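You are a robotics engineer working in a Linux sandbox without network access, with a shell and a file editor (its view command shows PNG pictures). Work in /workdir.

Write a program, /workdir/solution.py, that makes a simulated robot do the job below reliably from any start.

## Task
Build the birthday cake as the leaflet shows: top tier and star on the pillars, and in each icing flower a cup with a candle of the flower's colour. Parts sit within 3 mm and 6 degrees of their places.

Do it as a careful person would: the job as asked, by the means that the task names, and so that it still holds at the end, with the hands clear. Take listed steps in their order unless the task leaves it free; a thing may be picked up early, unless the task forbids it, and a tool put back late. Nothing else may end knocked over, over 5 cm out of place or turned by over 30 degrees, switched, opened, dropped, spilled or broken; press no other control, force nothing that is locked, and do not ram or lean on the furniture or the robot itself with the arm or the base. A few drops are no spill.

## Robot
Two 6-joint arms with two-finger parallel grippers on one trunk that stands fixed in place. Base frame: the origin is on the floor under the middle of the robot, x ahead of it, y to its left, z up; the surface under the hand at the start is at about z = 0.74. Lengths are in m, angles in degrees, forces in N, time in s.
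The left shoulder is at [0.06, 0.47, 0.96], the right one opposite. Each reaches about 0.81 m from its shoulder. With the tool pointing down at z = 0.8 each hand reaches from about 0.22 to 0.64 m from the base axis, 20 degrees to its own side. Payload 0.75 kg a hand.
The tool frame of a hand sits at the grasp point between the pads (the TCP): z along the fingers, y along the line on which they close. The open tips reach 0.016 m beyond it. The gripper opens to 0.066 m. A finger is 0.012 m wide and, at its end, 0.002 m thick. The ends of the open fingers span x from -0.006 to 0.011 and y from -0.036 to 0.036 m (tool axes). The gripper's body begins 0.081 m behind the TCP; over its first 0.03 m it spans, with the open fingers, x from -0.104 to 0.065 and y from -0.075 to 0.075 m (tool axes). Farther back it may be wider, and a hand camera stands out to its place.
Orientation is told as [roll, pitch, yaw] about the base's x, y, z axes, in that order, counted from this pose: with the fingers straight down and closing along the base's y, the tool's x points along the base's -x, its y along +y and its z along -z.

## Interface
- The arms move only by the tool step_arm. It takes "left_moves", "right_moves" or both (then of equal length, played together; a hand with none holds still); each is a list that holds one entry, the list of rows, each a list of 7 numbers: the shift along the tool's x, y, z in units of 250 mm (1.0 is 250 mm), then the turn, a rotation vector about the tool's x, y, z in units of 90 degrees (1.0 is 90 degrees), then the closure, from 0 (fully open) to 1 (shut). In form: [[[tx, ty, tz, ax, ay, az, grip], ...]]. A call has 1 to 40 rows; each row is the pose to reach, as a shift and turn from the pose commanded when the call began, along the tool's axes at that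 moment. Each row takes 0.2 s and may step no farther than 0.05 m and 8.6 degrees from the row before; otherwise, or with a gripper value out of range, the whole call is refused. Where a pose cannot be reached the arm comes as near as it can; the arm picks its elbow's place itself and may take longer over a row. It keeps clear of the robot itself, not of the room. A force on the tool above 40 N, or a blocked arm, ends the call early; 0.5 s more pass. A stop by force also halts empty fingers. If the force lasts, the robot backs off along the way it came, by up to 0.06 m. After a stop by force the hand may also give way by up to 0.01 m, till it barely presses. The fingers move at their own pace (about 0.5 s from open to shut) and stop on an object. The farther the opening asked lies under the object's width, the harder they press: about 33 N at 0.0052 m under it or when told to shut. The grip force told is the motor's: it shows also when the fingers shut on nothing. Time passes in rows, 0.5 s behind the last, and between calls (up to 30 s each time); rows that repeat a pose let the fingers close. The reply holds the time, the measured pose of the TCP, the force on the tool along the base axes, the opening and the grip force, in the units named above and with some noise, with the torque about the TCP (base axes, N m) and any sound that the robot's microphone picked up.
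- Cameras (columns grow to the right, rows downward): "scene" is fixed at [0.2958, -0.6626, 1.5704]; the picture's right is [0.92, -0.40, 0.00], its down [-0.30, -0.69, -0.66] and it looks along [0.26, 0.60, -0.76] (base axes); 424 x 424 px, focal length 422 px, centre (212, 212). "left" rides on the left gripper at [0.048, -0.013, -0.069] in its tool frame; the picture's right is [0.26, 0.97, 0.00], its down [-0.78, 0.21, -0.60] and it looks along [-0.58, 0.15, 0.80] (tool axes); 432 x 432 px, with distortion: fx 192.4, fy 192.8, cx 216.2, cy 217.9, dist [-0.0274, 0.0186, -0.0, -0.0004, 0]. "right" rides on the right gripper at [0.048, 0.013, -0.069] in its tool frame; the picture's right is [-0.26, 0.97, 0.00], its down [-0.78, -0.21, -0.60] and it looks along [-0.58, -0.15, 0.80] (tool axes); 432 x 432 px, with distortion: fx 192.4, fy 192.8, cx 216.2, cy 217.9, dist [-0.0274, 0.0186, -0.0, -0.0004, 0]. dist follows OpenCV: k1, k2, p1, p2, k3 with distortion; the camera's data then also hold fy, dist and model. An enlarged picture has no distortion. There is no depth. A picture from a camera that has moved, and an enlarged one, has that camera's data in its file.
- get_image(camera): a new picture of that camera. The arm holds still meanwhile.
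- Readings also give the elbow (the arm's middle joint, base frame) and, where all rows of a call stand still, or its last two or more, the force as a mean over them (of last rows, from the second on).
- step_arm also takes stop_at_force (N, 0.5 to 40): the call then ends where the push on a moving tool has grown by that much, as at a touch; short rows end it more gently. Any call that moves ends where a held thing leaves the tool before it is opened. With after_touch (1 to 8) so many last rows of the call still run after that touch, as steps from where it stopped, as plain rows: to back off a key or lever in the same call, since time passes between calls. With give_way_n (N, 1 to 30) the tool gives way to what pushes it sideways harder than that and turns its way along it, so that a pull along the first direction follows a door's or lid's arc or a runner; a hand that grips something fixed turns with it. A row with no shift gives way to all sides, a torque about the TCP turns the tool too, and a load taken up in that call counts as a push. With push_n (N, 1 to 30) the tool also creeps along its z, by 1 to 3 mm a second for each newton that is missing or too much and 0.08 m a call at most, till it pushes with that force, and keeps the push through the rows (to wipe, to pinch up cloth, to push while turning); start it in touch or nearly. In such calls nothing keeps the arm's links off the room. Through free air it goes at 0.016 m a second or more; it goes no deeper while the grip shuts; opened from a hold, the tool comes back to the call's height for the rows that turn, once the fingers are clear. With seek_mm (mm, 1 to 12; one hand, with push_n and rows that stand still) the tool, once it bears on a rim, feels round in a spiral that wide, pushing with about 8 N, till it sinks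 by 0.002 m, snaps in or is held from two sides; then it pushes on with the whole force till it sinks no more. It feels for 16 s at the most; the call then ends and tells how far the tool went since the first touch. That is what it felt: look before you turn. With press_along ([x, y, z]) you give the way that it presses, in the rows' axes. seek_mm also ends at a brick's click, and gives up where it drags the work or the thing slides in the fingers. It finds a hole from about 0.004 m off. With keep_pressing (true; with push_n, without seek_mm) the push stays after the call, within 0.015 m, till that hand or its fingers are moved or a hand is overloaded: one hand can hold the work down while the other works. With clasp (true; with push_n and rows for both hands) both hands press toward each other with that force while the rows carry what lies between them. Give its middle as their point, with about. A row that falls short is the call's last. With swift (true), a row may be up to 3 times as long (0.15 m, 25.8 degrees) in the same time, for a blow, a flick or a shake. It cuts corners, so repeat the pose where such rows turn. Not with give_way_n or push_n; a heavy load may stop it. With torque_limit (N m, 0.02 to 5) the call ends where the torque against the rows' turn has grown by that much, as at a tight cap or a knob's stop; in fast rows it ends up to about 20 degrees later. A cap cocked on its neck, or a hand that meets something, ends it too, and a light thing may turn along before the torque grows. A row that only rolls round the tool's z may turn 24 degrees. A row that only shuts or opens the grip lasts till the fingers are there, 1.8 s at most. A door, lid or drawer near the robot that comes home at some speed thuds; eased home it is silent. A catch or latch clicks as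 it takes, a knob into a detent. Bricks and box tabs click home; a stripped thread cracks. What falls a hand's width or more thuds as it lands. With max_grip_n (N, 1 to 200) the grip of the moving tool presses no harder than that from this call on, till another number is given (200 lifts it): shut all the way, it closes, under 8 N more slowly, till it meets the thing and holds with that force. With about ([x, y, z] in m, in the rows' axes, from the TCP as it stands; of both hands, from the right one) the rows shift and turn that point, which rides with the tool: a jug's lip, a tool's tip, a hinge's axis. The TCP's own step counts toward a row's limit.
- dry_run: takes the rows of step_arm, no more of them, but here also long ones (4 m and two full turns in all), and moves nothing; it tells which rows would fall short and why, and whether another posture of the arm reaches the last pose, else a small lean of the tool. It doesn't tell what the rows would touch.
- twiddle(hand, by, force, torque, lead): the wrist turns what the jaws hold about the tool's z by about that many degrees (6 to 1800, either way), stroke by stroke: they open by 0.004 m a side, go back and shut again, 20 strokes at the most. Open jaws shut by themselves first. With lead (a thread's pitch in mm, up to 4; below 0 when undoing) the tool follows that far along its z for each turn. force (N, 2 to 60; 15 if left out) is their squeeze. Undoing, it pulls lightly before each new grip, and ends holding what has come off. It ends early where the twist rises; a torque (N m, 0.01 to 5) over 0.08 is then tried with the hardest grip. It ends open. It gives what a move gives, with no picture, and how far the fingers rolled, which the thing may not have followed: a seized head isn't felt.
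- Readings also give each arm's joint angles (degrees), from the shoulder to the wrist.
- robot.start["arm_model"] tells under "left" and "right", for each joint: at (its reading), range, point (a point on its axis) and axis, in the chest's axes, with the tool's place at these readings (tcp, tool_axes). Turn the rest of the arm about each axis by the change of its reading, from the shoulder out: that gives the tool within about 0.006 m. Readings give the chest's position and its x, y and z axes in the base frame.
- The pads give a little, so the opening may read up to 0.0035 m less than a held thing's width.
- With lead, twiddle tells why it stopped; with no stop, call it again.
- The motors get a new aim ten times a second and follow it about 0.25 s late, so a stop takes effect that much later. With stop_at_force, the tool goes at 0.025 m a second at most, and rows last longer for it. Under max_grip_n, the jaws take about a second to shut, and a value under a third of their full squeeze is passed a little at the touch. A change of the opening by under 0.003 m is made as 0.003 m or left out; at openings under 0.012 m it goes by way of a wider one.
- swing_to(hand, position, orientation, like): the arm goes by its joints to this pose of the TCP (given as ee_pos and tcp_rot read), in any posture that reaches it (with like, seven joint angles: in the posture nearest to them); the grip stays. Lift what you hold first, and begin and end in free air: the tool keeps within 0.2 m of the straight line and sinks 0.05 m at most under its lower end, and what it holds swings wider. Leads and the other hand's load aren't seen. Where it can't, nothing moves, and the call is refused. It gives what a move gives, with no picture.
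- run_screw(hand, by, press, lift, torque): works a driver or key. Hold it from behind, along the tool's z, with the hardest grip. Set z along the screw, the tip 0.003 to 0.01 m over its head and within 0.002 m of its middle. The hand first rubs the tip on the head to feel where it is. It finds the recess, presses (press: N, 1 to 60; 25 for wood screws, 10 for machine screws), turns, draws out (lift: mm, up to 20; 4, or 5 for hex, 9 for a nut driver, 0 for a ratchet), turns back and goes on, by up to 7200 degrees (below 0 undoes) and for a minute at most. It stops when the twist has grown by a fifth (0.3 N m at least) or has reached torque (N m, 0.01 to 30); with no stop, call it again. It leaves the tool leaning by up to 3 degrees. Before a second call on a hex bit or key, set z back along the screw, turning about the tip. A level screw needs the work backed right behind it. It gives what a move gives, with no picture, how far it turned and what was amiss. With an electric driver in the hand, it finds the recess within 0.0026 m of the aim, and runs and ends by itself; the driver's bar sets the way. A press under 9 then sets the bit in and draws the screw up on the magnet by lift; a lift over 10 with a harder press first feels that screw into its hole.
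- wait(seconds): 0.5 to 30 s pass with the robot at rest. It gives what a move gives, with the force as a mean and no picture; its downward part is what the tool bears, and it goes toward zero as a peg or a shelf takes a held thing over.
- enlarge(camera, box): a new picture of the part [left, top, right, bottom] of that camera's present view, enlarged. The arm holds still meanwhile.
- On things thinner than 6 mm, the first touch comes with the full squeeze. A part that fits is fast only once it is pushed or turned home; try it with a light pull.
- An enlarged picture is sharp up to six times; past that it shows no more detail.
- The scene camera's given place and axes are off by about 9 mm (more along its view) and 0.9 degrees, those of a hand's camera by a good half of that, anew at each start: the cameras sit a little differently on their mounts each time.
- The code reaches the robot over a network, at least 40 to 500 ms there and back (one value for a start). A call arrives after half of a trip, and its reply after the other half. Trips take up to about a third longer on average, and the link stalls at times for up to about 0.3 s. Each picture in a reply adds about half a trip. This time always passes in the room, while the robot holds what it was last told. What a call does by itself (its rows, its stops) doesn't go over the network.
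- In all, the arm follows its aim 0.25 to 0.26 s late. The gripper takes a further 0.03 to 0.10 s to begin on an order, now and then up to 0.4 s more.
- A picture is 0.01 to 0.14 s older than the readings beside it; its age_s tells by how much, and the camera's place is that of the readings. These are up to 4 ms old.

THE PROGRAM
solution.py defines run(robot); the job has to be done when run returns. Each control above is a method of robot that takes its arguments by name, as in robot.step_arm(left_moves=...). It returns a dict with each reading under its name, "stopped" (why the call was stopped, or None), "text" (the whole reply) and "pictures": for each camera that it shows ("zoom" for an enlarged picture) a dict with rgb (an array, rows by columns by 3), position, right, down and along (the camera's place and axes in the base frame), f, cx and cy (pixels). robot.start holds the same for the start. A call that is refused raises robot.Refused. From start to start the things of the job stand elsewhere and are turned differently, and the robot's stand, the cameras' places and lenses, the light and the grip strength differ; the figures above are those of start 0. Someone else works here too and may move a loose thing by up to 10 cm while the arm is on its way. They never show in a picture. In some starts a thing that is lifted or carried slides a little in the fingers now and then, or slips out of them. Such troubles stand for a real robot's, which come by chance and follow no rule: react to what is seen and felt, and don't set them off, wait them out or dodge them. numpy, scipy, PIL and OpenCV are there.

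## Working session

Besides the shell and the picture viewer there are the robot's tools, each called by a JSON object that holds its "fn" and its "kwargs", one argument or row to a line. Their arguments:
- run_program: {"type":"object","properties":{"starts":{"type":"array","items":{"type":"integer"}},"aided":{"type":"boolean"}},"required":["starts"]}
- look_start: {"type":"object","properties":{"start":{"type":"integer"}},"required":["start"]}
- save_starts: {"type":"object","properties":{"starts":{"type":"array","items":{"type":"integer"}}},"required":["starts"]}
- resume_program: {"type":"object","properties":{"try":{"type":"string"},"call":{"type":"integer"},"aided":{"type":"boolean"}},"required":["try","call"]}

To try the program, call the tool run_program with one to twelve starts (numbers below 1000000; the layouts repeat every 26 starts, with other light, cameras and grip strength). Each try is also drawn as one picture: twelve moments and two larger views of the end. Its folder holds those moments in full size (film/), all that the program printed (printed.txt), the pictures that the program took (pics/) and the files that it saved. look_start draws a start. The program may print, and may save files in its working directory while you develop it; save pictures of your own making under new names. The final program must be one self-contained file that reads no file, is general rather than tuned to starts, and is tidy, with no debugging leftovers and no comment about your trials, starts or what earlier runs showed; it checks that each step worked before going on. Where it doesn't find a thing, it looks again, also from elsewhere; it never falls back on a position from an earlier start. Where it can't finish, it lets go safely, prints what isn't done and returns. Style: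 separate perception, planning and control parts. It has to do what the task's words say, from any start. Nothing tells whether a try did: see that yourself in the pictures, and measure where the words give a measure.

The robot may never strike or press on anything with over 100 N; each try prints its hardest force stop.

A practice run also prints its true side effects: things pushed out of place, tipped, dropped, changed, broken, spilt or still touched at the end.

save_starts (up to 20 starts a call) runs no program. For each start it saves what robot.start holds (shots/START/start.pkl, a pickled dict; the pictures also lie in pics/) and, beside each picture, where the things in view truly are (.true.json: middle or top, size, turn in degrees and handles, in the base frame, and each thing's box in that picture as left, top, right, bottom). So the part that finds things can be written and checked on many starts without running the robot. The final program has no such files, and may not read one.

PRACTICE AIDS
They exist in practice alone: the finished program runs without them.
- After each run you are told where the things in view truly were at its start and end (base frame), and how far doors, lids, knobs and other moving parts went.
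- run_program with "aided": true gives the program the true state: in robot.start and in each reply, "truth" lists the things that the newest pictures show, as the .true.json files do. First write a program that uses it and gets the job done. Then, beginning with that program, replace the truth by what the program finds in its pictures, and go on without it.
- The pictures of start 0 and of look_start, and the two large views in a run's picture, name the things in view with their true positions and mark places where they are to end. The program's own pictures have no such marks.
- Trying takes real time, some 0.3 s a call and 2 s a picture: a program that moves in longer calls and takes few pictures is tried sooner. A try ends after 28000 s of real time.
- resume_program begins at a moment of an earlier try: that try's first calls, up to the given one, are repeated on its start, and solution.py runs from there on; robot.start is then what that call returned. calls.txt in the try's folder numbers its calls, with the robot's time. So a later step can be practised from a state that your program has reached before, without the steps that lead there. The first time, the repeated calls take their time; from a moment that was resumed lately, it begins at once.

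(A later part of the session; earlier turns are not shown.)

```bash
cd /workdir; cat src/a_geometry.py src/b_models.py
```

```text
"""Builds the birthday cake of the leaflet with two arms and their hand cameras.

Sections: geometry, models of the things, perception, planning, control, the job.
Lengths are in metres and angles in radians; a pose is a 4 x 4 matrix.
"""
import contextlib
import functools
import itertools

import cv2
import numpy as np
from scipy.optimize import least_squares
from scipy.spatial.transform import Rotation

MM = 1e-3
DEG = np.pi / 180
X, Y, Z = np.eye(3)
HANDS = ("left", "right")


class Trouble(Exception):
    """A step did not work; the caller may try it another way."""


# ======================================================================================
# Geometry
# ======================================================================================

def make_pose(rotation=np.eye(3), position=(0.0, 0.0, 0.0)):
    rotation, position = np.asarray(rotation), np.asarray(position)
    pose = np.zeros(np.broadcast_shapes(rotation.shape[:-2], position.shape[:-1]) + (4, 4))
    pose[..., :3, :3], pose[..., :3, 3], pose[..., 3, 3] = rotation, position, 1.0
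    return pose


def shift(offset):
    return make_pose(position=offset)


def turn(axis, angle):
    """The pose turned by an angle (or by each of many) about a unit axis."""
    angle = np.asarray(angle, float)[..., None, None]
    cross = np.cross(np.eye(3), axis)
    return make_pose(np.eye(3) + np.sin(angle) * cross + (1 - np.cos(angle)) * (cross @ cross))


def twist(six):
    """The pose given by a shift and a rotation vector."""
    return make_pose(Rotation.from_rotvec(six[..., 3:]).as_matrix(), six[..., :3])


def inverse(pose):
    back = np.swapaxes(pose[..., :3, :3], -1, -2)
    return make_pose(back, -(back @ pose[..., :3, 3:])[..., 0])


def apply(pose, points):
    """Points of a pose's frame in the outer frame; many poses give one set each."""
    points = np.asarray(points, float)
    if points.ndim == 1:
        return pose[..., :3, :3] @ points + pose[..., :3, 3]
    return points @ np.swapaxes(pose[..., :3, :3], -1, -2) + pose[..., None, :3, 3]


def difference(pose, base):
    """Shift and rotation vector, in the outer axes, that lead from base to pose."""
    spin = pose[..., :3, :3] @ np.swapaxes(base[..., :3, :3], -1, -2)
    return np.concatenate([pose[..., :3, 3] - base[..., :3, 3],
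                           Rotation.from_matrix(spin).as_rotvec()], -1)


def nudged(pose, six, pivot=None):
    """The pose shifted, and turned about a pivot (its origin if none), in the outer axes."""
    pivot = pose[:3, 3] if pivot is None else pivot
    return shift(pivot) @ twist(np.asarray(six, float)) @ shift(-pivot) @ pose


def planar(x, y, z, yaw):
    return shift(np.stack(np.broadcast_arrays(x, y, z), -1)) @ turn(Z, yaw)


def yaw_of(pose):
    return np.arctan2(pose[..., 1, 0], pose[..., 0, 0])


def bearing(vector):
    return np.arctan2(vector[..., 1], vector[..., 0])


def wrap(angle, period=2 * np.pi):
    return (angle + period / 2) % period - period / 2


def length(vector):
    return np.linalg.norm(vector, axis=-1)


def unit(vector):
    return vector / np.maximum(length(vector), 1e-12)[..., None]


def lean_of(pose):
    """Angle between a pose's z axis and the vertical."""
    return np.arccos(np.clip(pose[..., 2, 2], -1, 1))


def first_answer(answers):
    """The first of the answers that is not empty, or None."""
    return next(filter(None, answers), None)


def combinations(*ranges):
    """Every combination of the given values, as one flat array for each."""
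    return [a.ravel() for a in np.meshgrid(*ranges, indexing="ij")]


TOOL_DOWN = make_pose(np.diag([-1.0, 1.0, -1.0]))


def tool_attitude(heading, tilt, spin=0.0):
    """The tool pointing down, tilted towards a heading, then spun about its own axis."""
    return turn(Z, heading) @ turn(Y, -np.asarray(tilt)) @ TOOL_DOWN @ turn(Z, spin)


class Kinematics:
    """One arm: its nominal chain, and the errors by which the true arm differs from it."""

    UPPER_ARM = np.array([0.05955, 0.0, 0.3])
    FOREARM, WRIST_TO_TCP = 0.3, 0.1998
    LOW = np.array([-170, -95, 20, -150, 12, -170]) * DEG
    HIGH = np.array([170, 69, 170, 150, 122, 170]) * DEG
    # Expected size of the errors: joint offsets, pose of the arm's base, pose of the camera.
    SPREAD = np.r_[[2 * DEG] * 6, [3 * MM] * 3, [0.4 * DEG] * 3, [3.5 * MM] * 3, [0.5 * DEG] * 3]

    def __init__(self, hand):
        side = 1 if hand == "left" else -1
        self.signs = np.array([-side, 1, 1, -side, 1, -side])
        self.shoulder = np.array([0.06, 0.47 * side, 0.96])
        axes = [[0.2555 * side, -0.7756, -0.5773], [0.9668, 0.2048 * side, 0.1527 * side],
                [0.0, -0.5971, 0.8021]]
        self.mount = make_pose(Rotation.from_matrix(axes).as_matrix(),
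                               [0.0478, -0.0127 * side, -0.0694])
        self.errors = np.zeros(18)

    def links(self, q):
        """Nominal elbow point, wrist point and tool pose at joint readings q."""
        q = np.moveaxis(np.asarray(q), -1, 0)
        elbow = shift(self.shoulder) @ turn(Z, q[0]) @ turn(Y, q[1]) @ shift(self.UPPER_ARM)
        wrist = elbow @ turn(Y, q[2]) @ shift(self.FOREARM * Z)
        tool = wrist @ turn(Z, q[3]) @ turn(Y, q[4]) @ turn(Z, q[5]) @ shift(self.WRIST_TO_TCP * Z)
        return elbow[..., :3, 3], wrist[..., :3, 3], tool

    def nominal(self, q):
        return self.links(q)[2]

    def nominal_joints(self, tool):
        """Joint readings for nominal tool poses; NaN beyond the arm's length."""
        wrist = apply(tool, -self.WRIST_TO_TCP * Z) - self.shoulder
        upper, offset = length(self.UPPER_ARM), np.arctan2(self.UPPER_ARM[0], self.UPPER_ARM[2])
        cosine = (length(wrist) ** 2 - upper ** 2 - self.FOREARM ** 2) / (2 * upper * self.FOREARM)
        bend = np.arccos(np.where(np.abs(cosine) <= 1, cosine, np.nan))
        pitch = (np.arctan2(length(wrist[..., :2]), wrist[..., 2])
                 - np.arctan2(self.FOREARM * np.sin(bend), upper + self.FOREARM * np.cos(bend)))
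        rest = turn(Y, -pitch - bend) @ turn(Z, -bearing(wrist)) @ tool
        return np.stack([bearing(wrist), pitch - offset, bend + offset, bearing(rest[..., :3, 2]),
                         lean_of(rest), np.arctan2(rest[..., 2, 1], -rest[..., 2, 0])], -1)

    def base(self):
        return shift(self.shoulder) @ twist(self.errors[6:12]) @ shift(-self.shoulder)

    def tool(self, q):
        """True tool pose at joint readings q."""
        return self.base() @ self.nominal(q + self.errors[:6])

    def eye(self):
        """True pose of the camera in the tool frame."""
        return self.mount @ twist(self.errors[12:])

    def joints(self, tool):
        """Joint readings that give true tool poses; NaN outside the working ranges."""
        q = self.nominal_joints(inverse(self.base()) @ tool) - self.errors[:6]
        return np.where(self.allows(q)[..., None], q, np.nan)

    def allows(self, q):
        housing_at_forearm = (q[..., 4] > 98 * DEG) & (np.abs(q[..., 5]) > 105 * DEG)
        return ((q >= self.LOW) & (q <= self.HIGH)).all(-1) & ~housing_at_forearm

    def friction(self, q):
        """Lower and upper edge of the band in which each joint rests beside its aim."""
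        elbow, wrist, tool = self.links(q)
        outward, forearm = apply(turn(Z, q[..., 0]), X), unit(wrist - elbow)
        weight = ((7.4 * (elbow - self.shoulder) + 12.3 * (wrist - self.shoulder)) * outward).sum(-1)
        per_weight = np.multiply.outer(weight, [0, 1, 0, 0, 0, 0])
        roll = np.multiply.outer(np.cross(forearm, tool[..., :3, 2])[..., 2], [0, 0, 0, -0.4, 0, 0])
        middle = np.array([0, 0.17, 0.28, 0, 0.03, 0]) + 0.17 * per_weight + roll
        half = np.array([0.13, 0.25, 0.45, 0.17, 0.25, 0.2]) + 0.12 * per_weight
        return np.stack([middle - half, middle + half]) * DEG

    def read(self, angles, tool):
        """Joints from a reading: the told angles, sharpened by the told pose of the tool."""
        q = np.radians(np.array(angles)[[0, 1, 3, 4, 5, 6]]) * self.signs
        around = self.nominal(q + np.vstack([np.zeros(6), np.eye(6) * 1e-5]))
        scale = np.repeat([1 / 0.08e-3, 1 / 0.6e-3], 3)
        system = np.vstack([(difference(around[1:], around[0]) / 1e-5 * scale).T, np.eye(6) / 0.6e-3])
        wanted = np.r_[difference(tool, around[0]) * scale, np.zeros(6)]
        return q + np.linalg.lstsq(system, wanted, rcond=None)[0]


# ======================================================================================
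# Models of the things (dimensions are written in millimetres)
# ======================================================================================

TABLE_Z, BOARD_TOP, CAKE_TOP = 0.74, 0.76, 0.822
FOIL_RADIUS, FOIL_TOP = 0.105, 0.752
FLOWER_COLOURS = ("pink", "blue", "yellow") * 2
FLOWERS = apply(turn(Z, np.arange(6) * 60 * DEG), 66 * MM * X)
PILLAR_HOLES = np.array([[26, 26, 0], [-26, 26, 0], [-26, -26, 0], [26, -26, 0]]) * MM


class Section:
    """Signed distance to a plane polygon, from a table."""

    def __init__(self, polygon):
        self.cell = max(0.1 * MM, np.ptp(polygon, axis=0).max() / 700)
        self.low, self.high = polygon.min(0) - 15 * MM, polygon.max(0) + 15 * MM
        mask = np.zeros(((self.high - self.low) / self.cell).astype(int)[::-1] + 2, np.uint8)
        cv2.fillPoly(mask, [np.rint((polygon - self.low) / self.cell).astype(np.int32)], 1)
        outside, inside = (cv2.distanceTransform(m, cv2.DIST_L2, 5) for m in (1 - mask, mask))
        self.table = (outside - np.maximum(inside - 1, 0)) * self.cell

    def __call__(self, a, b):
        a_in, b_in = np.clip(a, self.low[0], self.high[0]), np.clip(b, self.low[1], self.high[1])
        cells = [((v - low) / self.cell + 0.5).astype(int) for v, low in zip((a_in, b_in), self.low)]
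        return self.table[cells[1], cells[0]] + np.hypot(a - a_in, b - b_in)


def sampled(curve, spacing):
    """Evenly spaced points of a polyline, with its direction at each."""
    run = np.r_[0, np.cumsum(length(np.diff(curve, axis=0)))]
    count = max(1, int(round(run[-1] / spacing)))
    at = (np.arange(count) + 0.5) * run[-1] / count
    piece = np.searchsorted(run, at) - 1
    along = unit(curve[piece + 1] - curve[piece])
    return curve[piece] + along * (at - run[piece])[:, None], along


def circle(radius, centre=(0.0, 0.0, 0.0)):
    return apply(turn(Z, np.linspace(0, 2 * np.pi, 73)), radius * X) + centre


def rosette(lobes, distance, radius, phase=0.0):
    """Closed outline of a ring of overlapping discs."""
    angle = np.linspace(0, 2 * np.pi, lobes * 12 + 1)
    off = wrap(angle, 2 * np.pi / lobes)
    reach = distance * np.cos(off) + np.sqrt(radius ** 2 - (distance * np.sin(off)) ** 2)
    return apply(turn(Z, angle + phase), X) * reach[:, None]


class Lathe:
    """A solid of revolution about z. Profile rows: radius, height, and 1 where an edge shows."""

    def __init__(self, profile):
        self.profile = np.array(profile, float)[:, :2] * MM
        self.curves = [circle(r, z * Z) for (r, z), row in zip(self.profile, profile) if row[2]]
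        self.section = Section(np.vstack([self.profile, self.profile[::-1] * [-1, 1]]))
        self.corners = np.vstack([circle(r, z * Z)[::3] for r, z in self.profile])

    def distance(self, points):
        return self.section(np.hypot(points[..., 0], points[..., 1]), points[..., 2])

    def outlines(self, eye):
        """The lines along which the curved faces turn away from an eye."""
        lines = []
        for (r0, z0), (r1, z1) in zip(self.profile, self.profile[1:]):
            if z1 - z0 > 1.5 * MM:
                cosine = (r0 + (r1 - r0) * (eye[2] - z0) / (z1 - z0)) / (length(eye[:2]) + 1e-9)
                if abs(cosine) < 0.9:
                    for angle in bearing(eye) + np.arccos(cosine) * np.array([-1, 1]):
                        out = np.array([np.cos(angle), np.sin(angle), 0])
                        lines.append(np.array([r0 * out + z0 * Z, r1 * out + z1 * Z]))
        return lines


class Prism:
    """A polygon in the xy plane of a frame, drawn out along its z from low to high."""

    def __init__(self, polygon, low, high, frame=np.eye(4)):
        polygon, self.low, self.high = np.array(polygon, float) * MM, low * MM, high * MM
        self.section, self.inward = Section(polygon), inverse(frame)
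        ring = np.c_[np.vstack([polygon, polygon[:1]]), np.zeros(len(polygon) + 1)]
        faces = [apply(frame, ring + z * Z) for z in (self.low, self.high)]
        self.curves = faces + ([np.array(p) for p in zip(*faces)][1:] if len(polygon) < 12 else [])
        self.corners = np.vstack(faces)

    def distance(self, points):
        p = apply(self.inward, points)
        across = self.section(p[..., 0], p[..., 1])
        along = np.maximum(self.low - p[..., 2], p[..., 2] - self.high)
        return (np.hypot(np.maximum(across, 0), np.maximum(along, 0))
                + np.minimum(np.maximum(across, along), 0))

    def outlines(self, eye):
        return []


class Shape:
    """Solids that make up a thing, and the curves that show on it as edges in a picture."""

    def __init__(self, solids, spacing, marks=(), marks_only=False):
        self.solids, self.spacing, self.marks_only = solids, spacing * MM, marks_only
        curves = list(marks) + [c for s in solids for c in s.curves if not marks_only]
        self.fixed_edges = [sampled(c, self.spacing) for c in curves]
        self.corners = np.vstack([s.corners for s in solids])
        self.centre = (self.corners.min(0) + self.corners.max(0)) / 2
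        self.radius = length(self.corners - self.centre).max()

    def distance(self, points):
        return np.min([s.distance(points) for s in self.solids], axis=0)

    def edges(self, eye):
        """Points on the edges and their directions, for an eye given in the shape's frame."""
        lines = [] if self.marks_only else [l for s in self.solids for l in s.outlines(eye)]
        edges = self.fixed_edges + [sampled(l, self.spacing / 1.5) for l in lines]
        return np.vstack([e[0] for e in edges]), np.vstack([e[1] for e in edges])


UPRIGHT = turn(X, np.pi / 2)    # a prism's polygon in the xz plane

# A part's origin is the point of its axis that comes to lie on the surface that bears it.
CAKE = Shape(
    [Lathe([(0, -82, 0), (105, -82, 0), (105, -70, 0), (92, -70, 0), (92, -35, 0), (87, -33, 0),
            (87, 4, 0), (81, 4, 0), (79, 0, 0), (0, 0, 0)])], 2.0,
    [rosette(6, 7.4 * MM, 5.5 * MM) + f for f in FLOWERS] + [circle(2.3 * MM, f) for f in FLOWERS]
    + [circle(4.2 * MM, h) for h in PILLAR_HOLES], marks_only=True)
ICING = Shape([Lathe([(0, -82, 0), (96, -82, 0), (96, -33, 0), (91, -31, 0), (91, 6, 0), (0, 6, 0)])], 2.0)
PILLAR = Shape([Lathe([
    (0, -36, 0), (1.5, -36, 0), (3.8, -30, 0), (3.8, 0, 0), (10, 0, 1), (10, 3, 1), (7, 6, 1), (7, 44, 0),
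    (9, 47, 0), (9, 50, 1), (3.5, 50, 1), (3.5, 54, 0), (2, 57, 1), (0, 57, 0)])], 1.5)
CUP = Shape([Lathe([
    (0, -15.6, 0), (0.7, -15.4, 1), (2, -12, 0), (2, 0, 0), (6, 0, 1), (7, 1, 0), (7, 12, 0), (8, 14.5, 0),
    (8, 15, 1), (5.8, 15, 1), (3.3, 12.5, 1), (3.3, 3, 0), (0, 3, 0)])], 1.0)
CANDLE = Shape([Lathe([
    (0, 0, 0), (3, 0, 1), (3, 56, 0), (1, 60, 1), (0.4, 60, 0), (0.4, 65, 0), (0, 65, 0)])], 1.2)
PLATE = Shape(
    [Prism(rosette(16, 34.5, 14.5)[:-1, :2], 0, 3.5),
     Lathe([(0, 3.5, 0), (6, 3.5, 1), (6, 24.5, 0), (3.5, 28.5, 1), (0, 28.5, 0)])], 2.0,
    [circle(4.5 * MM, h + 3.5 * MM * Z) for h in PILLAR_HOLES])
TIER = Shape([Lathe([
    (0, 0, 0), (29, 0, 0), (29.3, 2.2, 1), (29.3, 12, 1), (29, 12, 0), (29, 46, 1), (28.3, 46, 0), (28.6, 47.2, 0),
    (28, 48.5, 0), (26.3, 49.2, 0), (24.6, 48.5, 0), (24, 47.2, 0), (24.3, 46, 0), (2.3, 46, 1), (2.3, 30, 0),
    (0, 30, 0)])], 2.0)
STAR = Shape(
    [Prism([(r * np.sin(k * np.pi / 5), 27 + r * np.cos(k * np.pi / 5))
            for k, r in enumerate([19.7, 8.6] * 5)], -2.5, 2.5, UPRIGHT),
     Lathe([(0, -15, 0), (1, -15, 0), (2, -11, 0), (2, 19, 0), (0, 19, 0)])], 1.2)
BOARD = Shape([Prism([(-110, -140), (110, -140), (110, 140), (-110, 140)], -20, 0)], 5.0)
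LEAFLET = Shape([Prism([(-96.5, 0), (96.5, 0), (0, 265)], -210, 210, UPRIGHT)], 8.0)


class Finger:
    """A tapered finger in the tool frame, with its pad in the plane y = 0 and its back at +y."""

    HEIGHTS = np.array([-71, -45, -30, -20, 0, 16]) * MM
    X_LOW = np.array([-23, -27, -20, -15.5, -6.5, 0]) * MM
    X_HIGH = np.array([23, 29, 21, 18.5, 12.5, 8.5]) * MM
    THICKNESS = np.array([32, 28, 22, 17.5, 8, 2]) * MM
    curves = ()

    def __init__(self):
        heights = np.r_[16:-9:-3, -13:-72:-5] * MM
        self.corners = np.array([
            [x, y, z] for z, low, high, thickness in zip(heights, *self.limits(heights))
            for x in np.linspace(low, high, 4 if z > -0.02 else 7) for y in (0, thickness)])

    def limits(self, z):
        return [np.interp(z, self.HEIGHTS, v) for v in (self.X_LOW, self.X_HIGH, self.THICKNESS)]

    def distance(self, points):
        x, y, z = np.moveaxis(points, -1, 0)
        low, high, thickness = self.limits(z)
        bevel = 0.45 * (x - self.X_HIGH[-1]) - 0.9 * y
        return np.max([low - x, x - high, -y, y - thickness, bevel,
                       z - self.HEIGHTS[-1], self.HEIGHTS[0] - z], axis=0)


class Box:
    curves = ()

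    def __init__(self, *spans):
        self.low, self.high = np.array(spans, float).T * MM
        rulers = [np.linspace(a, b, min(12, int((b - a) / 0.016) + 2)) for a, b in zip(self.low, self.high)]
        points = np.stack(combinations(*rulers), -1)
        self.corners = points[self.distance(points) > -1e-6]

    def distance(self, points):
        beyond = np.maximum(self.low - points, points - self.high)
        return length(np.maximum(beyond, 0)) + np.minimum(beyond.max(-1), 0)


FINGER = Shape([Finger()], 1.0)
PALM = Shape([Box((-23, 23), (-76, 76), (-97, -71)), Box((23, 66), (-26, 26), (-93, -66)),
              Box((-40, 13), (-62, 62), (-132, -97)), Box((-105, -50), (-32, 32), (-137, -95)),
              Box((-38, 38), (-38, 38), (-230, -132))], 1.0)
LINK = Shape([Box((-45, 45), (-45, 45), (-30, 330))], 1.0)
STAND = Shape([Box((-300, 182), (-640, 640), (770, 850))], 1.0)
SHOULDERS = Shape([Box((-10, 130), span, (838, 1000)) for span in ((400, 540), (-540, -400))], 1.0)
TABLE = Shape([Box((100, 1500), (-1200, 1200), (440, 740))], 1.0)
LOW_THINGS = Shape([Box((170, 1200), (-800, 800), (700, 860))], 1.0)    # room for all but the leaflet
BACKDROP = Shape([Box((130, 730), (-800, 800), (700, 1030))], 1.0)      # for that, behind the cake
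MIRROR = np.diag([1.0, -1.0, 1.0, 1.0])


class Thing:
    """Something in the room: a shape at a pose."""

    def __init__(self, name, shape, pose):
        self.name, self.shape, self.pose = name, shape, pose

    @property
    def centre(self):
        return apply(self.pose, self.shape.centre)


def clearance(things, points, limit=0.03):
    """Distance from each point to the nearest of the things, up to a limit; negative inside."""
    flat = points.reshape(-1, 3)
    nearest = np.full(len(flat), limit)
    low, high = flat.min(0, initial=np.inf) - limit, flat.max(0, initial=-np.inf) + limit
    for thing in things:
        centre, radius = thing.centre, thing.shape.radius
        if (centre + radius < low).any() or (centre - radius > high).any():
            continue
        near = np.flatnonzero(np.abs(flat[:, 2] - centre[2]) < radius + limit)
        near = near[np.abs(flat[near, 1] - centre[1]) < radius + limit]
        near = near[np.abs(flat[near, 0] - centre[0]) < radius + limit]
        if len(near):
            local = apply(np.linalg.inv(thing.pose), flat[near])
            nearest[near] = np.minimum(nearest[near], thing.shape.distance(local))
    return nearest.reshape(points.shape[:-1])


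def resting(height, lean=0):
    """A part's pose over the point of a surface on which it rests."""
    return shift(height * MM * Z) @ turn(Y, lean * DEG)


FULL_OPENING = 0.066
PAD_X = 4 * MM    # the middle of the pads, beside the TCP
PADS = np.array([PAD_X, 0, 10 * MM])
SIDES = np.arange(0, 360, 10) * DEG


def finger_poses(tool, opening):
    return [tool @ side @ shift(Y * opening / 2) for side in (np.eye(4), MIRROR)]


class Grip:
    """A way to hold a part: tool poses in its frame, and the widths shut on it and open round it."""

    def __init__(self, shape, poses, width, opening, cost=0.0, sides=SIDES):
        self.shape, self.poses, self.cost, self.sides = shape, poses, cost, sides
        self.width, self.opening = width * MM, opening * MM

    def is_met_at(self, opening, leeway=0.0):
        """Whether shut fingers at an opening hold the part; the pads give a little."""
        least = max(self.width * (1 - leeway) - 4 * MM, 0.7 * MM)
        return least < opening < self.width * (1 + leeway) + 1.5 * MM

    def grasps(self):
        """The poses at which the pads close on the part (rows), from each of its sides (columns)."""
        fits = np.ones(len(self.poses), bool)
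        for fingers in finger_poses(self.poses, self.width + 0.9 * MM):
            fits &= self.shape.distance(apply(fingers, FINGER.corners)).min(-1) > 0
            fits &= FINGER.distance(apply(np.linalg.inv(fingers), self.shape.corners)).min(-1) > 0
        return turn(Z, self.sides) @ self.poses[fits, None]


def across(*holds):
    """Tool poses that close across a part's axis; a hold is a height on it and a reach along the fingers."""
    attitudes = tool_attitude(0.0, np.arange(-180, 180, 5) * DEG)
    return np.concatenate([shift(height * MM * Z) @ attitudes @ shift(-PAD_X * X - reach * MM * Z)
                           for height, reach in holds])


def endwise(height, off_axis):
    """Tool poses that close along a part's axis, at a height and some way off the axis."""
    swing, spin = combinations(np.arange(-60, 61, 15) * DEG, [np.pi / 2, -np.pi / 2])
    return (shift(MM * (height * Z + off_axis * X)) @ tool_attitude(np.pi + swing, np.pi / 2, spin)
            @ shift(-PAD_X * X - 13 * MM * Z))


class Kind:
    """A sort of part: its shape and look, how it is held, and how it rests."""

    def __init__(self, shape, depth, look, in_hole, stances, grips, other_grips=(), symmetry=0, squeeze=200):
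        self.shape, self.look, self.squeeze = shape, look, squeeze    # look: a colour, and points of it
        self.depth = depth * MM                                       # how far it is in when it sits
        self.rise = self.depth + 0.02                                 # how high the hand comes and goes
        self.middle = shape.corners[:, 2].max() / 2 * Z               # of what shows when it sits
        self.in_hole, self.stances = in_hole, stances                 # in a board's hole; on a surface
        self.grips = [Grip(shape, *grip) for grip in grips]
        self.other_grips = [Grip(shape, *grip) for grip in other_grips]    # only to lay it elsewhere
        self.symmetry = symmetry                                      # equal turns; 0 for a round part


def on_axis(*heights):
    return np.outer(heights, Z) * MM


KINDS = {
    "pillar": Kind(
        PILLAR, 36, ("white speck", on_axis(3, 25, 47, 50)), resting(19), [resting(10, 91)],
        [(across((22, 9), (30, 9)), 14, 26)], [(across((-14, 12)), 7.6, 16, 0.5)]),
    "cup": Kind(
        CUP, 15, ("white speck", on_axis(3, 8, 13)), resting(0), [resting(7, 86), resting(15, 180)],
        [(across((8, 12), (9, 13.5)), 16, 24)],
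        [(across((-8, 12), (-8, 13.5)), 4, 12, 0.4), (endwise(7.5, 5.5), 15, 23, 0.5),
         (endwise(7.5, 7.5), 15, 23, 1.0), (endwise(7.5, 9), 15, 23, 2.0)]),
    "plate": Kind(
        PLATE, 7, ("white", circle(43 * MM, 4 * MM * Z)[:-1:6]), None, [resting(0)],
        [(across((16, 9)), 12, 20)], symmetry=4),
    "tier": Kind(
        TIER, 25, ("mint", circle(20 * MM, 46 * MM * Z)[:-1:9]), None, [resting(0), resting(29.3, 90)],
        [(across((30, 4)), 58, 66)], squeeze=4),
    "star": Kind(
        STAR, 15, ("gold speck", on_axis(22, 27, 33)), resting(-2), [shift(2.5 * MM * Z) @ UPRIGHT],
        [(across((27, 8)), 5, 13, 0.0, SIDES[::18]),
         (turn(Z, np.pi / 2) @ across((33, 10), (33, 14.5)), 37.5, 46, 0.6, SIDES[::18])], symmetry=2),
    "candle": Kind(
        CANDLE, 12, ("{} speck", on_axis(22, 29, 36, 44, 53)), resting(-17), [resting(3, 90)],
        [(across((38, 9), (46, 9)), 6, 14), (across((46, 14)), 6, 14, 0.4)], [(across((26, 11)), 6, 14)]),
}


class Part(Thing):
    def __init__(self, name, pose, colour=None):
        super().__init__(name, KINDS[name].shape, pose)
        self.kind, self.colour, self.was_laid = KINDS[name], colour, False


class Place:
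    """Where a part belongs, in the cake's frame, and the place of the part that takes it up."""

    def __init__(self, name, position, colour=None, support=None):
        self.name, self.kind, self.colour, self.support = name, KINDS[name], colour, support
        self.local, self.part = shift(position), None

    def __str__(self):
        return f"{self.colour} {self.name}" if self.colour else self.name


class World:
    """What is known of the table: the cake with its places, the fixtures and the loose parts."""

    def __init__(self):
        self.cake, self.cake_home = Thing("cake", CAKE, None), None
        self.table = Thing("table", TABLE, np.eye(4))
        self.fixtures = [Thing("stand", STAND, np.eye(4)), Thing("shoulders", SHOULDERS, np.eye(4))]
        self.loose, self.lost = [], []
        self.failures = []    # tool poses at which a part could not be taken
        self.unseen = []      # room that may hold unknown things
        cups = [Place("cup", flower) for flower in FLOWERS]
        plate = Place("plate", 50 * MM * Z)
        tier = Place("tier", 53.5 * MM * Z, support=plate)
        candles = [Place("candle", flower + 3 * MM * Z, colour, cup)
                   for flower, colour, cup in zip(FLOWERS, FLOWER_COLOURS, cups)]
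        self.steps = [    # the leaflet's steps, in its order
            [Place("pillar", hole) for hole in PILLAR_HOLES], cups, [plate], [tier],
            [Place("star", 99.5 * MM * Z, support=tier)], candles[0::3], candles[1::3], candles[2::3]]
        self.places = [place for step in self.steps for place in step]

    def move_cake(self, pose):
        for part in self.seated():
            part.pose = pose @ inverse(self.cake.pose) @ part.pose
        self.cake.pose = pose

    def seat(self, place):
        """Where a part belongs now: over the axis of the part that takes it up, if there is one."""
        pose = self.cake.pose @ place.local
        if place.support and place.support.part:
            mouth = place.local[2, 3] - place.support.local[2, 3] + place.kind.depth
            pose[:2, 3] = apply(place.support.part.pose, mouth * Z)[:2]
        return pose

    def is_seated(self, place):
        """Whether a place's part lies within what the task allows, with a margin."""
        pose, symmetry = place.part.pose, place.kind.symmetry
        off = difference(pose, self.seat(place))[:3]
        twisted = wrap(yaw_of(pose) - yaw_of(self.cake.pose), 2 * np.pi / symmetry) if symmetry else 0.0
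        LOG('sits', off / MM, float(lean_of(pose) / DEG), float(twisted / DEG))
        return length(off) < 2.5 * MM and max(lean_of(pose), abs(twisted)) < 5.5 * DEG

    def open_places(self):
        """The empty places of the first step that is not finished."""
        return first_answer([place for place in step if not place.part] for step in self.steps) or []

    def around(self, without=(), cake=None):
        """Everything that may be in the way, with the cake and its parts at another pose if given."""
        change = np.eye(4) if cake is None else cake @ inverse(self.cake.pose)
        moved = [self.cake] + self.seated() if cake is not None else []
        return [Thing(thing.name, thing.shape, change @ thing.pose) if thing in moved else thing
                for thing in [self.table] + self.things() if thing not in without]

    def seated(self):
        return [place.part for place in self.places if place.part]

    def named(self, *names):
        return [thing for thing in self.things() if thing.name in names]

    def parts_for(self, place):
        return [part for part in self.loose if (part.name, part.colour) == (place.name, place.colour)]

    def missing(self, place):
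        """How many of the parts that belong in places like this one are not known."""
        alike = [p for p in self.places if (p.name, p.colour) == (place.name, place.colour)]
        return sum(p.part is None for p in alike) - len(self.parts_for(place))

    def things(self):
        cake = [] if self.cake.pose is None else [self.cake]
        return self.fixtures + cake + self.seated() + self.loose
```

```bash
cd /workdir; cat src/f_planning.py; cat dev/sim.py
```

```text
# ======================================================================================
# Planning: room for the arm, ways through the air, viewpoints and grasps
# ======================================================================================

def hand_things(tool, opening):
    return [Thing("palm", PALM, tool)] + [Thing("finger", FINGER, pose) for pose in finger_poses(tool, opening)]


def arm_things(arm, q=None, opening=None):
    """An arm as things that are in the way of others: as it is, or empty at a posture and opening."""
    load = [arm.load] if arm.load and q is None else []
    q, opening = (arm.q, arm.opening) if q is None else (q, opening)
    elbow, wrist, _ = arm.kinematics.links(q + arm.kinematics.errors[:6])
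    things = hand_things(arm.kinematics.tool(q), opening)
    for start, end in ((arm.kinematics.shoulder, elbow), (elbow, wrist)):
        along = turn(Z, bearing(end - start)) @ turn(Y, np.arccos(unit(end - start)[2]))
        things.append(Thing("link", LINK, shift(start) @ along))
    return things + load


def hand_room(tools, obstacles, opening, limit, stride=1, load=()):
    """Free space round a hand beyond its safety margins, at each of many poses; load: points that it holds."""
    fingers = np.vstack([*(apply(pose, FINGER.corners) for pose in finger_poses(np.eye(4), opening)), *load])
    points = apply(tools, np.vstack([fingers, PALM.corners])[::stride])
    margins = np.r_[np.interp(fingers[:, 2], [-0.04, 0], [3 * MM, 1 * MM]), [7 * MM] * len(PALM.corners)]
    return np.minimum((clearance(obstacles, points, limit + 7 * MM) - margins[::stride]).min(-1), limit)


def room(arm, q, obstacles, opening=None, limit=0.02, stride=1):
    """Free space round the arm beyond its safety margins, at each of many joint readings.

    The hand is taken as it is, or empty at a given opening. A stride over 1 makes it a quick look.
    """
    q = np.atleast_2d(q)
    load = apply(arm.hold, arm.load.shape.edges(X)[0][::3]) if arm.load and opening is None else ()
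    spare = hand_room(arm.kinematics.tool(q), obstacles, opening or arm.opening, limit, stride, load)
    elbow, wrist, _ = arm.kinematics.links(q + arm.kinematics.errors[:6])
    forearm = elbow[:, None] + (wrist - elbow)[:, None] * np.linspace(0, 1, 7)[:, None]
    return np.minimum(spare, clearance(obstacles, forearm, limit + 0.055).min(1) - 0.055)


def travel_time(q, other):
    """A measure of the way between two postures."""
    return length((q - other) * [0.5, 0.5, 0.35, 0.2, 0.25, 0.15])


def route(arm, goal, obstacles, margin=0.015):
    """Postures through which the arm gets to a goal, moving evenly by its joints."""
    kinematics, start = arm.kinematics, arm.q
    ends = kinematics.tool(np.array([start, goal]))[:, :3, 3]
    spare_at_ends = room(arm, [start, goal], obstacles)

    def is_free(a, b):
        q = np.linspace(a, b, int(travel_time(a, b) / 0.012) + 2)
        from_ends = length(kinematics.tool(q)[:, None, :3, 3] - ends)
        needed = np.minimum((spare_at_ends - 2 * MM + 0.15 * from_ends).min(1), margin)
        in_range = kinematics.allows(q) | (from_ends[:, 0] < 0.15)
        return in_range.all() and all((room(arm, q[i::4], obstacles) >= needed[i::4]).all()
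                                      for i in range(min(4, len(q))))

    if is_free(start, goal):
        return [goal]
    nodes = [start, goal, arm.home]
    for q, (up, back) in itertools.product(
            (start, goal, (start + goal) / 2), ((0.04, 0), (0.08, 0.02), (0.14, 0.06), (0.1, 0.14))):
        retreat = up * Z - back * apply(turn(Z, q[0]), X)
        nodes.append(kinematics.joints(shift(retreat) @ kinematics.tool(q)))
    nodes += [np.r_[arm.home[:3], q[3:]] for q in (start, goal)]
    nodes += [np.r_[q[0], arm.home[1:]] for q in (start, goal)]
    nodes = [q for q in nodes if np.isfinite(q).all()]
    reached, offers = {}, [(0.0, 0, [])]
    while offers:
        offers.sort(key=lambda offer: -offer[0] - travel_time(nodes[offer[1]], goal))
        cost, node, way = offers.pop()
        if node in reached or (way and not is_free(nodes[way[-1]], nodes[node])):
            continue
        if node == 1:
            return [nodes[n] for n in way[1:]] + [goal]
        reached[node] = cost
        offers += [(cost + 0.03 + travel_time(nodes[node], q), n, way + [node])
                   for n, q in enumerate(nodes) if n not in reached]
    raise Trouble(f"no free way for the {arm.hand} arm")


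def viewpoints(arm, target, distances, off_axis=8 * DEG):
    """Postures from which the camera has a point in view beyond the fingertips, and its places."""
    kinematics = arm.kinematics
    heading, tilt, spin, distance = combinations(
        np.arange(0, 360, 20) * DEG, np.array([5, 20, 35, 50, 65]) * DEG,
        np.arange(0, 360, 45) * DEG, distances)
    attitude = tool_attitude(heading, tilt, spin)
    eye = kinematics.eye()[:3, 3]
    sight = Z * np.cos(off_axis) - unit(eye * [1, 1, 0]) * np.sin(off_axis)
    eyes = target - apply(attitude, sight) * distance[:, None]
    q = kinematics.joints(shift(eyes - apply(attitude, eye)) @ attitude)
    good = np.isfinite(q[:, 0]) & (q[:, 2] > 30 * DEG) & (q[:, 4] > 22 * DEG)
    return q[good], eyes[good]


def first_with_room(arm, q, cost, obstacles, margin=0.015):
    """The indices of the postures that have room, the cheapest first."""
    order = np.argsort(cost)[:np.isfinite(cost).sum()]
    for batch in np.array_split(order, len(order) // 16 + 1):
        if len(batch):
            yield from batch[room(arm, q[batch], obstacles) >= margin]


def best_viewpoint(arm, points, distances, steepness, obstacles, scenery, other_eyes=()):
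    """A near posture from which points show at a slope, and not as they do from other eyes."""
    target = points.mean(0)
    q, eyes = viewpoints(arm, target, distances)
    sights = unit(eyes - target)
    rays = points[:, None] + unit(eyes[:, None] - points)[:, :, None] * np.geomspace(0.004, 0.13, 16)[:, None]
    hidden = (clearance(scenery, rays, 0.002).min(2) < 0.001).mean(1)
    cost = travel_time(q, arm.q) + 4 * hidden + 2 * np.maximum(0, np.abs(sights[:, 2] - steepness) - 0.1)
    cost += 3 * (length(eyes - target) - min(distances))
    for eye in other_eyes:
        cost += 3 * np.maximum(0, np.abs(sights @ unit(eye - target)) - 0.5)
    for best in first_with_room(arm, q, cost, obstacles):
        return q[best]
    raise Trouble(f"the {arm.hand} camera cannot be brought to look there")


def covering_viewpoints(arm, middle, spread, distances, obstacles, count):
    """Viewpoints that between them show a square of the table steeply and from several sides."""
    points = middle + offset_grid(spread, spread / 5)
    q = np.vstack([viewpoints(arm, target, distances, 22 * DEG)[0]
                   for target in middle + offset_grid(spread / 2, spread / 2)])
    cameras = arm.kinematics.tool(q) @ arm.kinematics.eye()
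    eyes, (across, down, depth) = cameras[:, :3, 3], np.moveaxis(apply(inverse(cameras), points), -1, 0)
    sights = eyes[:, None] - points
    worth = unit(sights)[..., 2] ** 3 * np.minimum(max(distances) / length(sights), 1)
    worth *= (np.abs(across) < depth) & (down > -depth) & (down < -0.15 * depth)
    need, fresh, chosen = np.ones(len(points)), np.ones(len(q)), []
    for _ in range(count):
        best = next(first_with_room(arm, q, -fresh * (worth @ need), obstacles), None)
        if best is not None:
            chosen.append(q[best])
            need *= 1 - 0.6 * worth[best]
            fresh *= 1 - np.exp(-(length(eyes - eyes[best]) / (0.35 * min(distances))) ** 2)
    return short_tour(arm.q, chosen)


def short_tour(start, postures):
    tour, postures = [start], list(postures)
    while postures:
        tour.append(postures.pop(int(np.argmin(travel_time(np.array(postures), tour[-1])))))
    return tour[1:]


def varied_viewpoints(arm, target, obstacles, count):
    """Viewpoints in postures that differ as much as possible."""
    q, eyes = viewpoints(arm, target, (0.19, 0.26), 16 * DEG)
    steep = unit(eyes - target)[:, 2] > 0.6
    chosen = [arm.q]
    for _ in range(count):
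        apart = length((q[:, None] - np.array(chosen)) * [2, 2, 1.5, 1, 1.5, 0.5]).min(1)
        best = next(first_with_room(arm, q, np.where(steep, -apart, np.inf), obstacles), None)
        if best is not None:
            chosen.append(q[best])
    return short_tour(arm.q, chosen[1:])
from lib import *
import multiprocessing,traceback
def sim(k):
    job=world(k); W=job.world; arms=job.rig.arms; out=f'{k} ({W.cake.pose[0,3]:.2f},{W.cake.pose[1,3]:.2f}): '; t=time.process_time(); n=0
    def push(m): W.move_cake(shift(m.way)@W.cake.pose); return f' <{m.arm.hand[0]}{bearing(m.way)/DEG:.0f},{length(m.way)*100:.0f}>'
    try:
        for step in W.steps:
            out+=' '+step[0].name[:3]+':'
            while (P:=[p for p in step if not p.part]):
                n+=1; assert n<50
                t1=time.process_time(); m=easiest(arms,W,lambda p:p.next_move(P)); dt=time.process_time()-t1
                if isinstance(m,Push): out+=push(m)
                elif m.sequel:
                    T=m.sequel; a=T.arm; a.load,a.grip,a.hold=m.part,T.grip,inverse(T.grasp); W.loose.remove(m.part); q0=a.q; m.part.pose=m.goal; a.q=a.postures(m.goal@T.grasp)
                    o=easiest(arms,W,lambda p:p.onward(a,P)); a.load=None; a.q=q0
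                    out+=f' H{m.arm.hand[0]}({m.cost:.1f}>{o.cost:.1f})'; m.part.pose=o.goal; o.place.part=m.part
                elif m.place: out+=f' {m.arm.hand[0]}{m.cost:.1f}'+('e' if m.grip is not m.part.kind.grips[0] else ''); m.part.pose=m.goal; m.place.part=m.part; W.loose.remove(m.part)
                else: out+=f' {"T" if m.goal[2,3]<.755 else "B"}{(m.part.kind.grips+m.part.kind.other_grips).index(m.grip)}({m.cost:.1f})'; m.part.pose=m.goal; m.part.was_laid=True
                if dt>6: out+=f'[{dt:.0f}s]'
        while length(W.cake.pose[:3,3]-W.cake_home)>.02:
            n+=1; assert n<70
            out+=push(easiest(arms,W,lambda p:p.push(W.cake_home,.09)))
    except Exception: out+=' FAIL '+traceback.format_exc()[-300:]; open(f'/tmp/fail{k}.pkl','wb').write(dumps(job))
    print(out,f'| {n} moves {time.process_time()-t:.0f}s',flush=True)
if __name__=='__main__':
    with multiprocessing.Pool(2) as p: p.map(sim,[int(a) for a in sys.argv[1:]] or worlds(),1)
```

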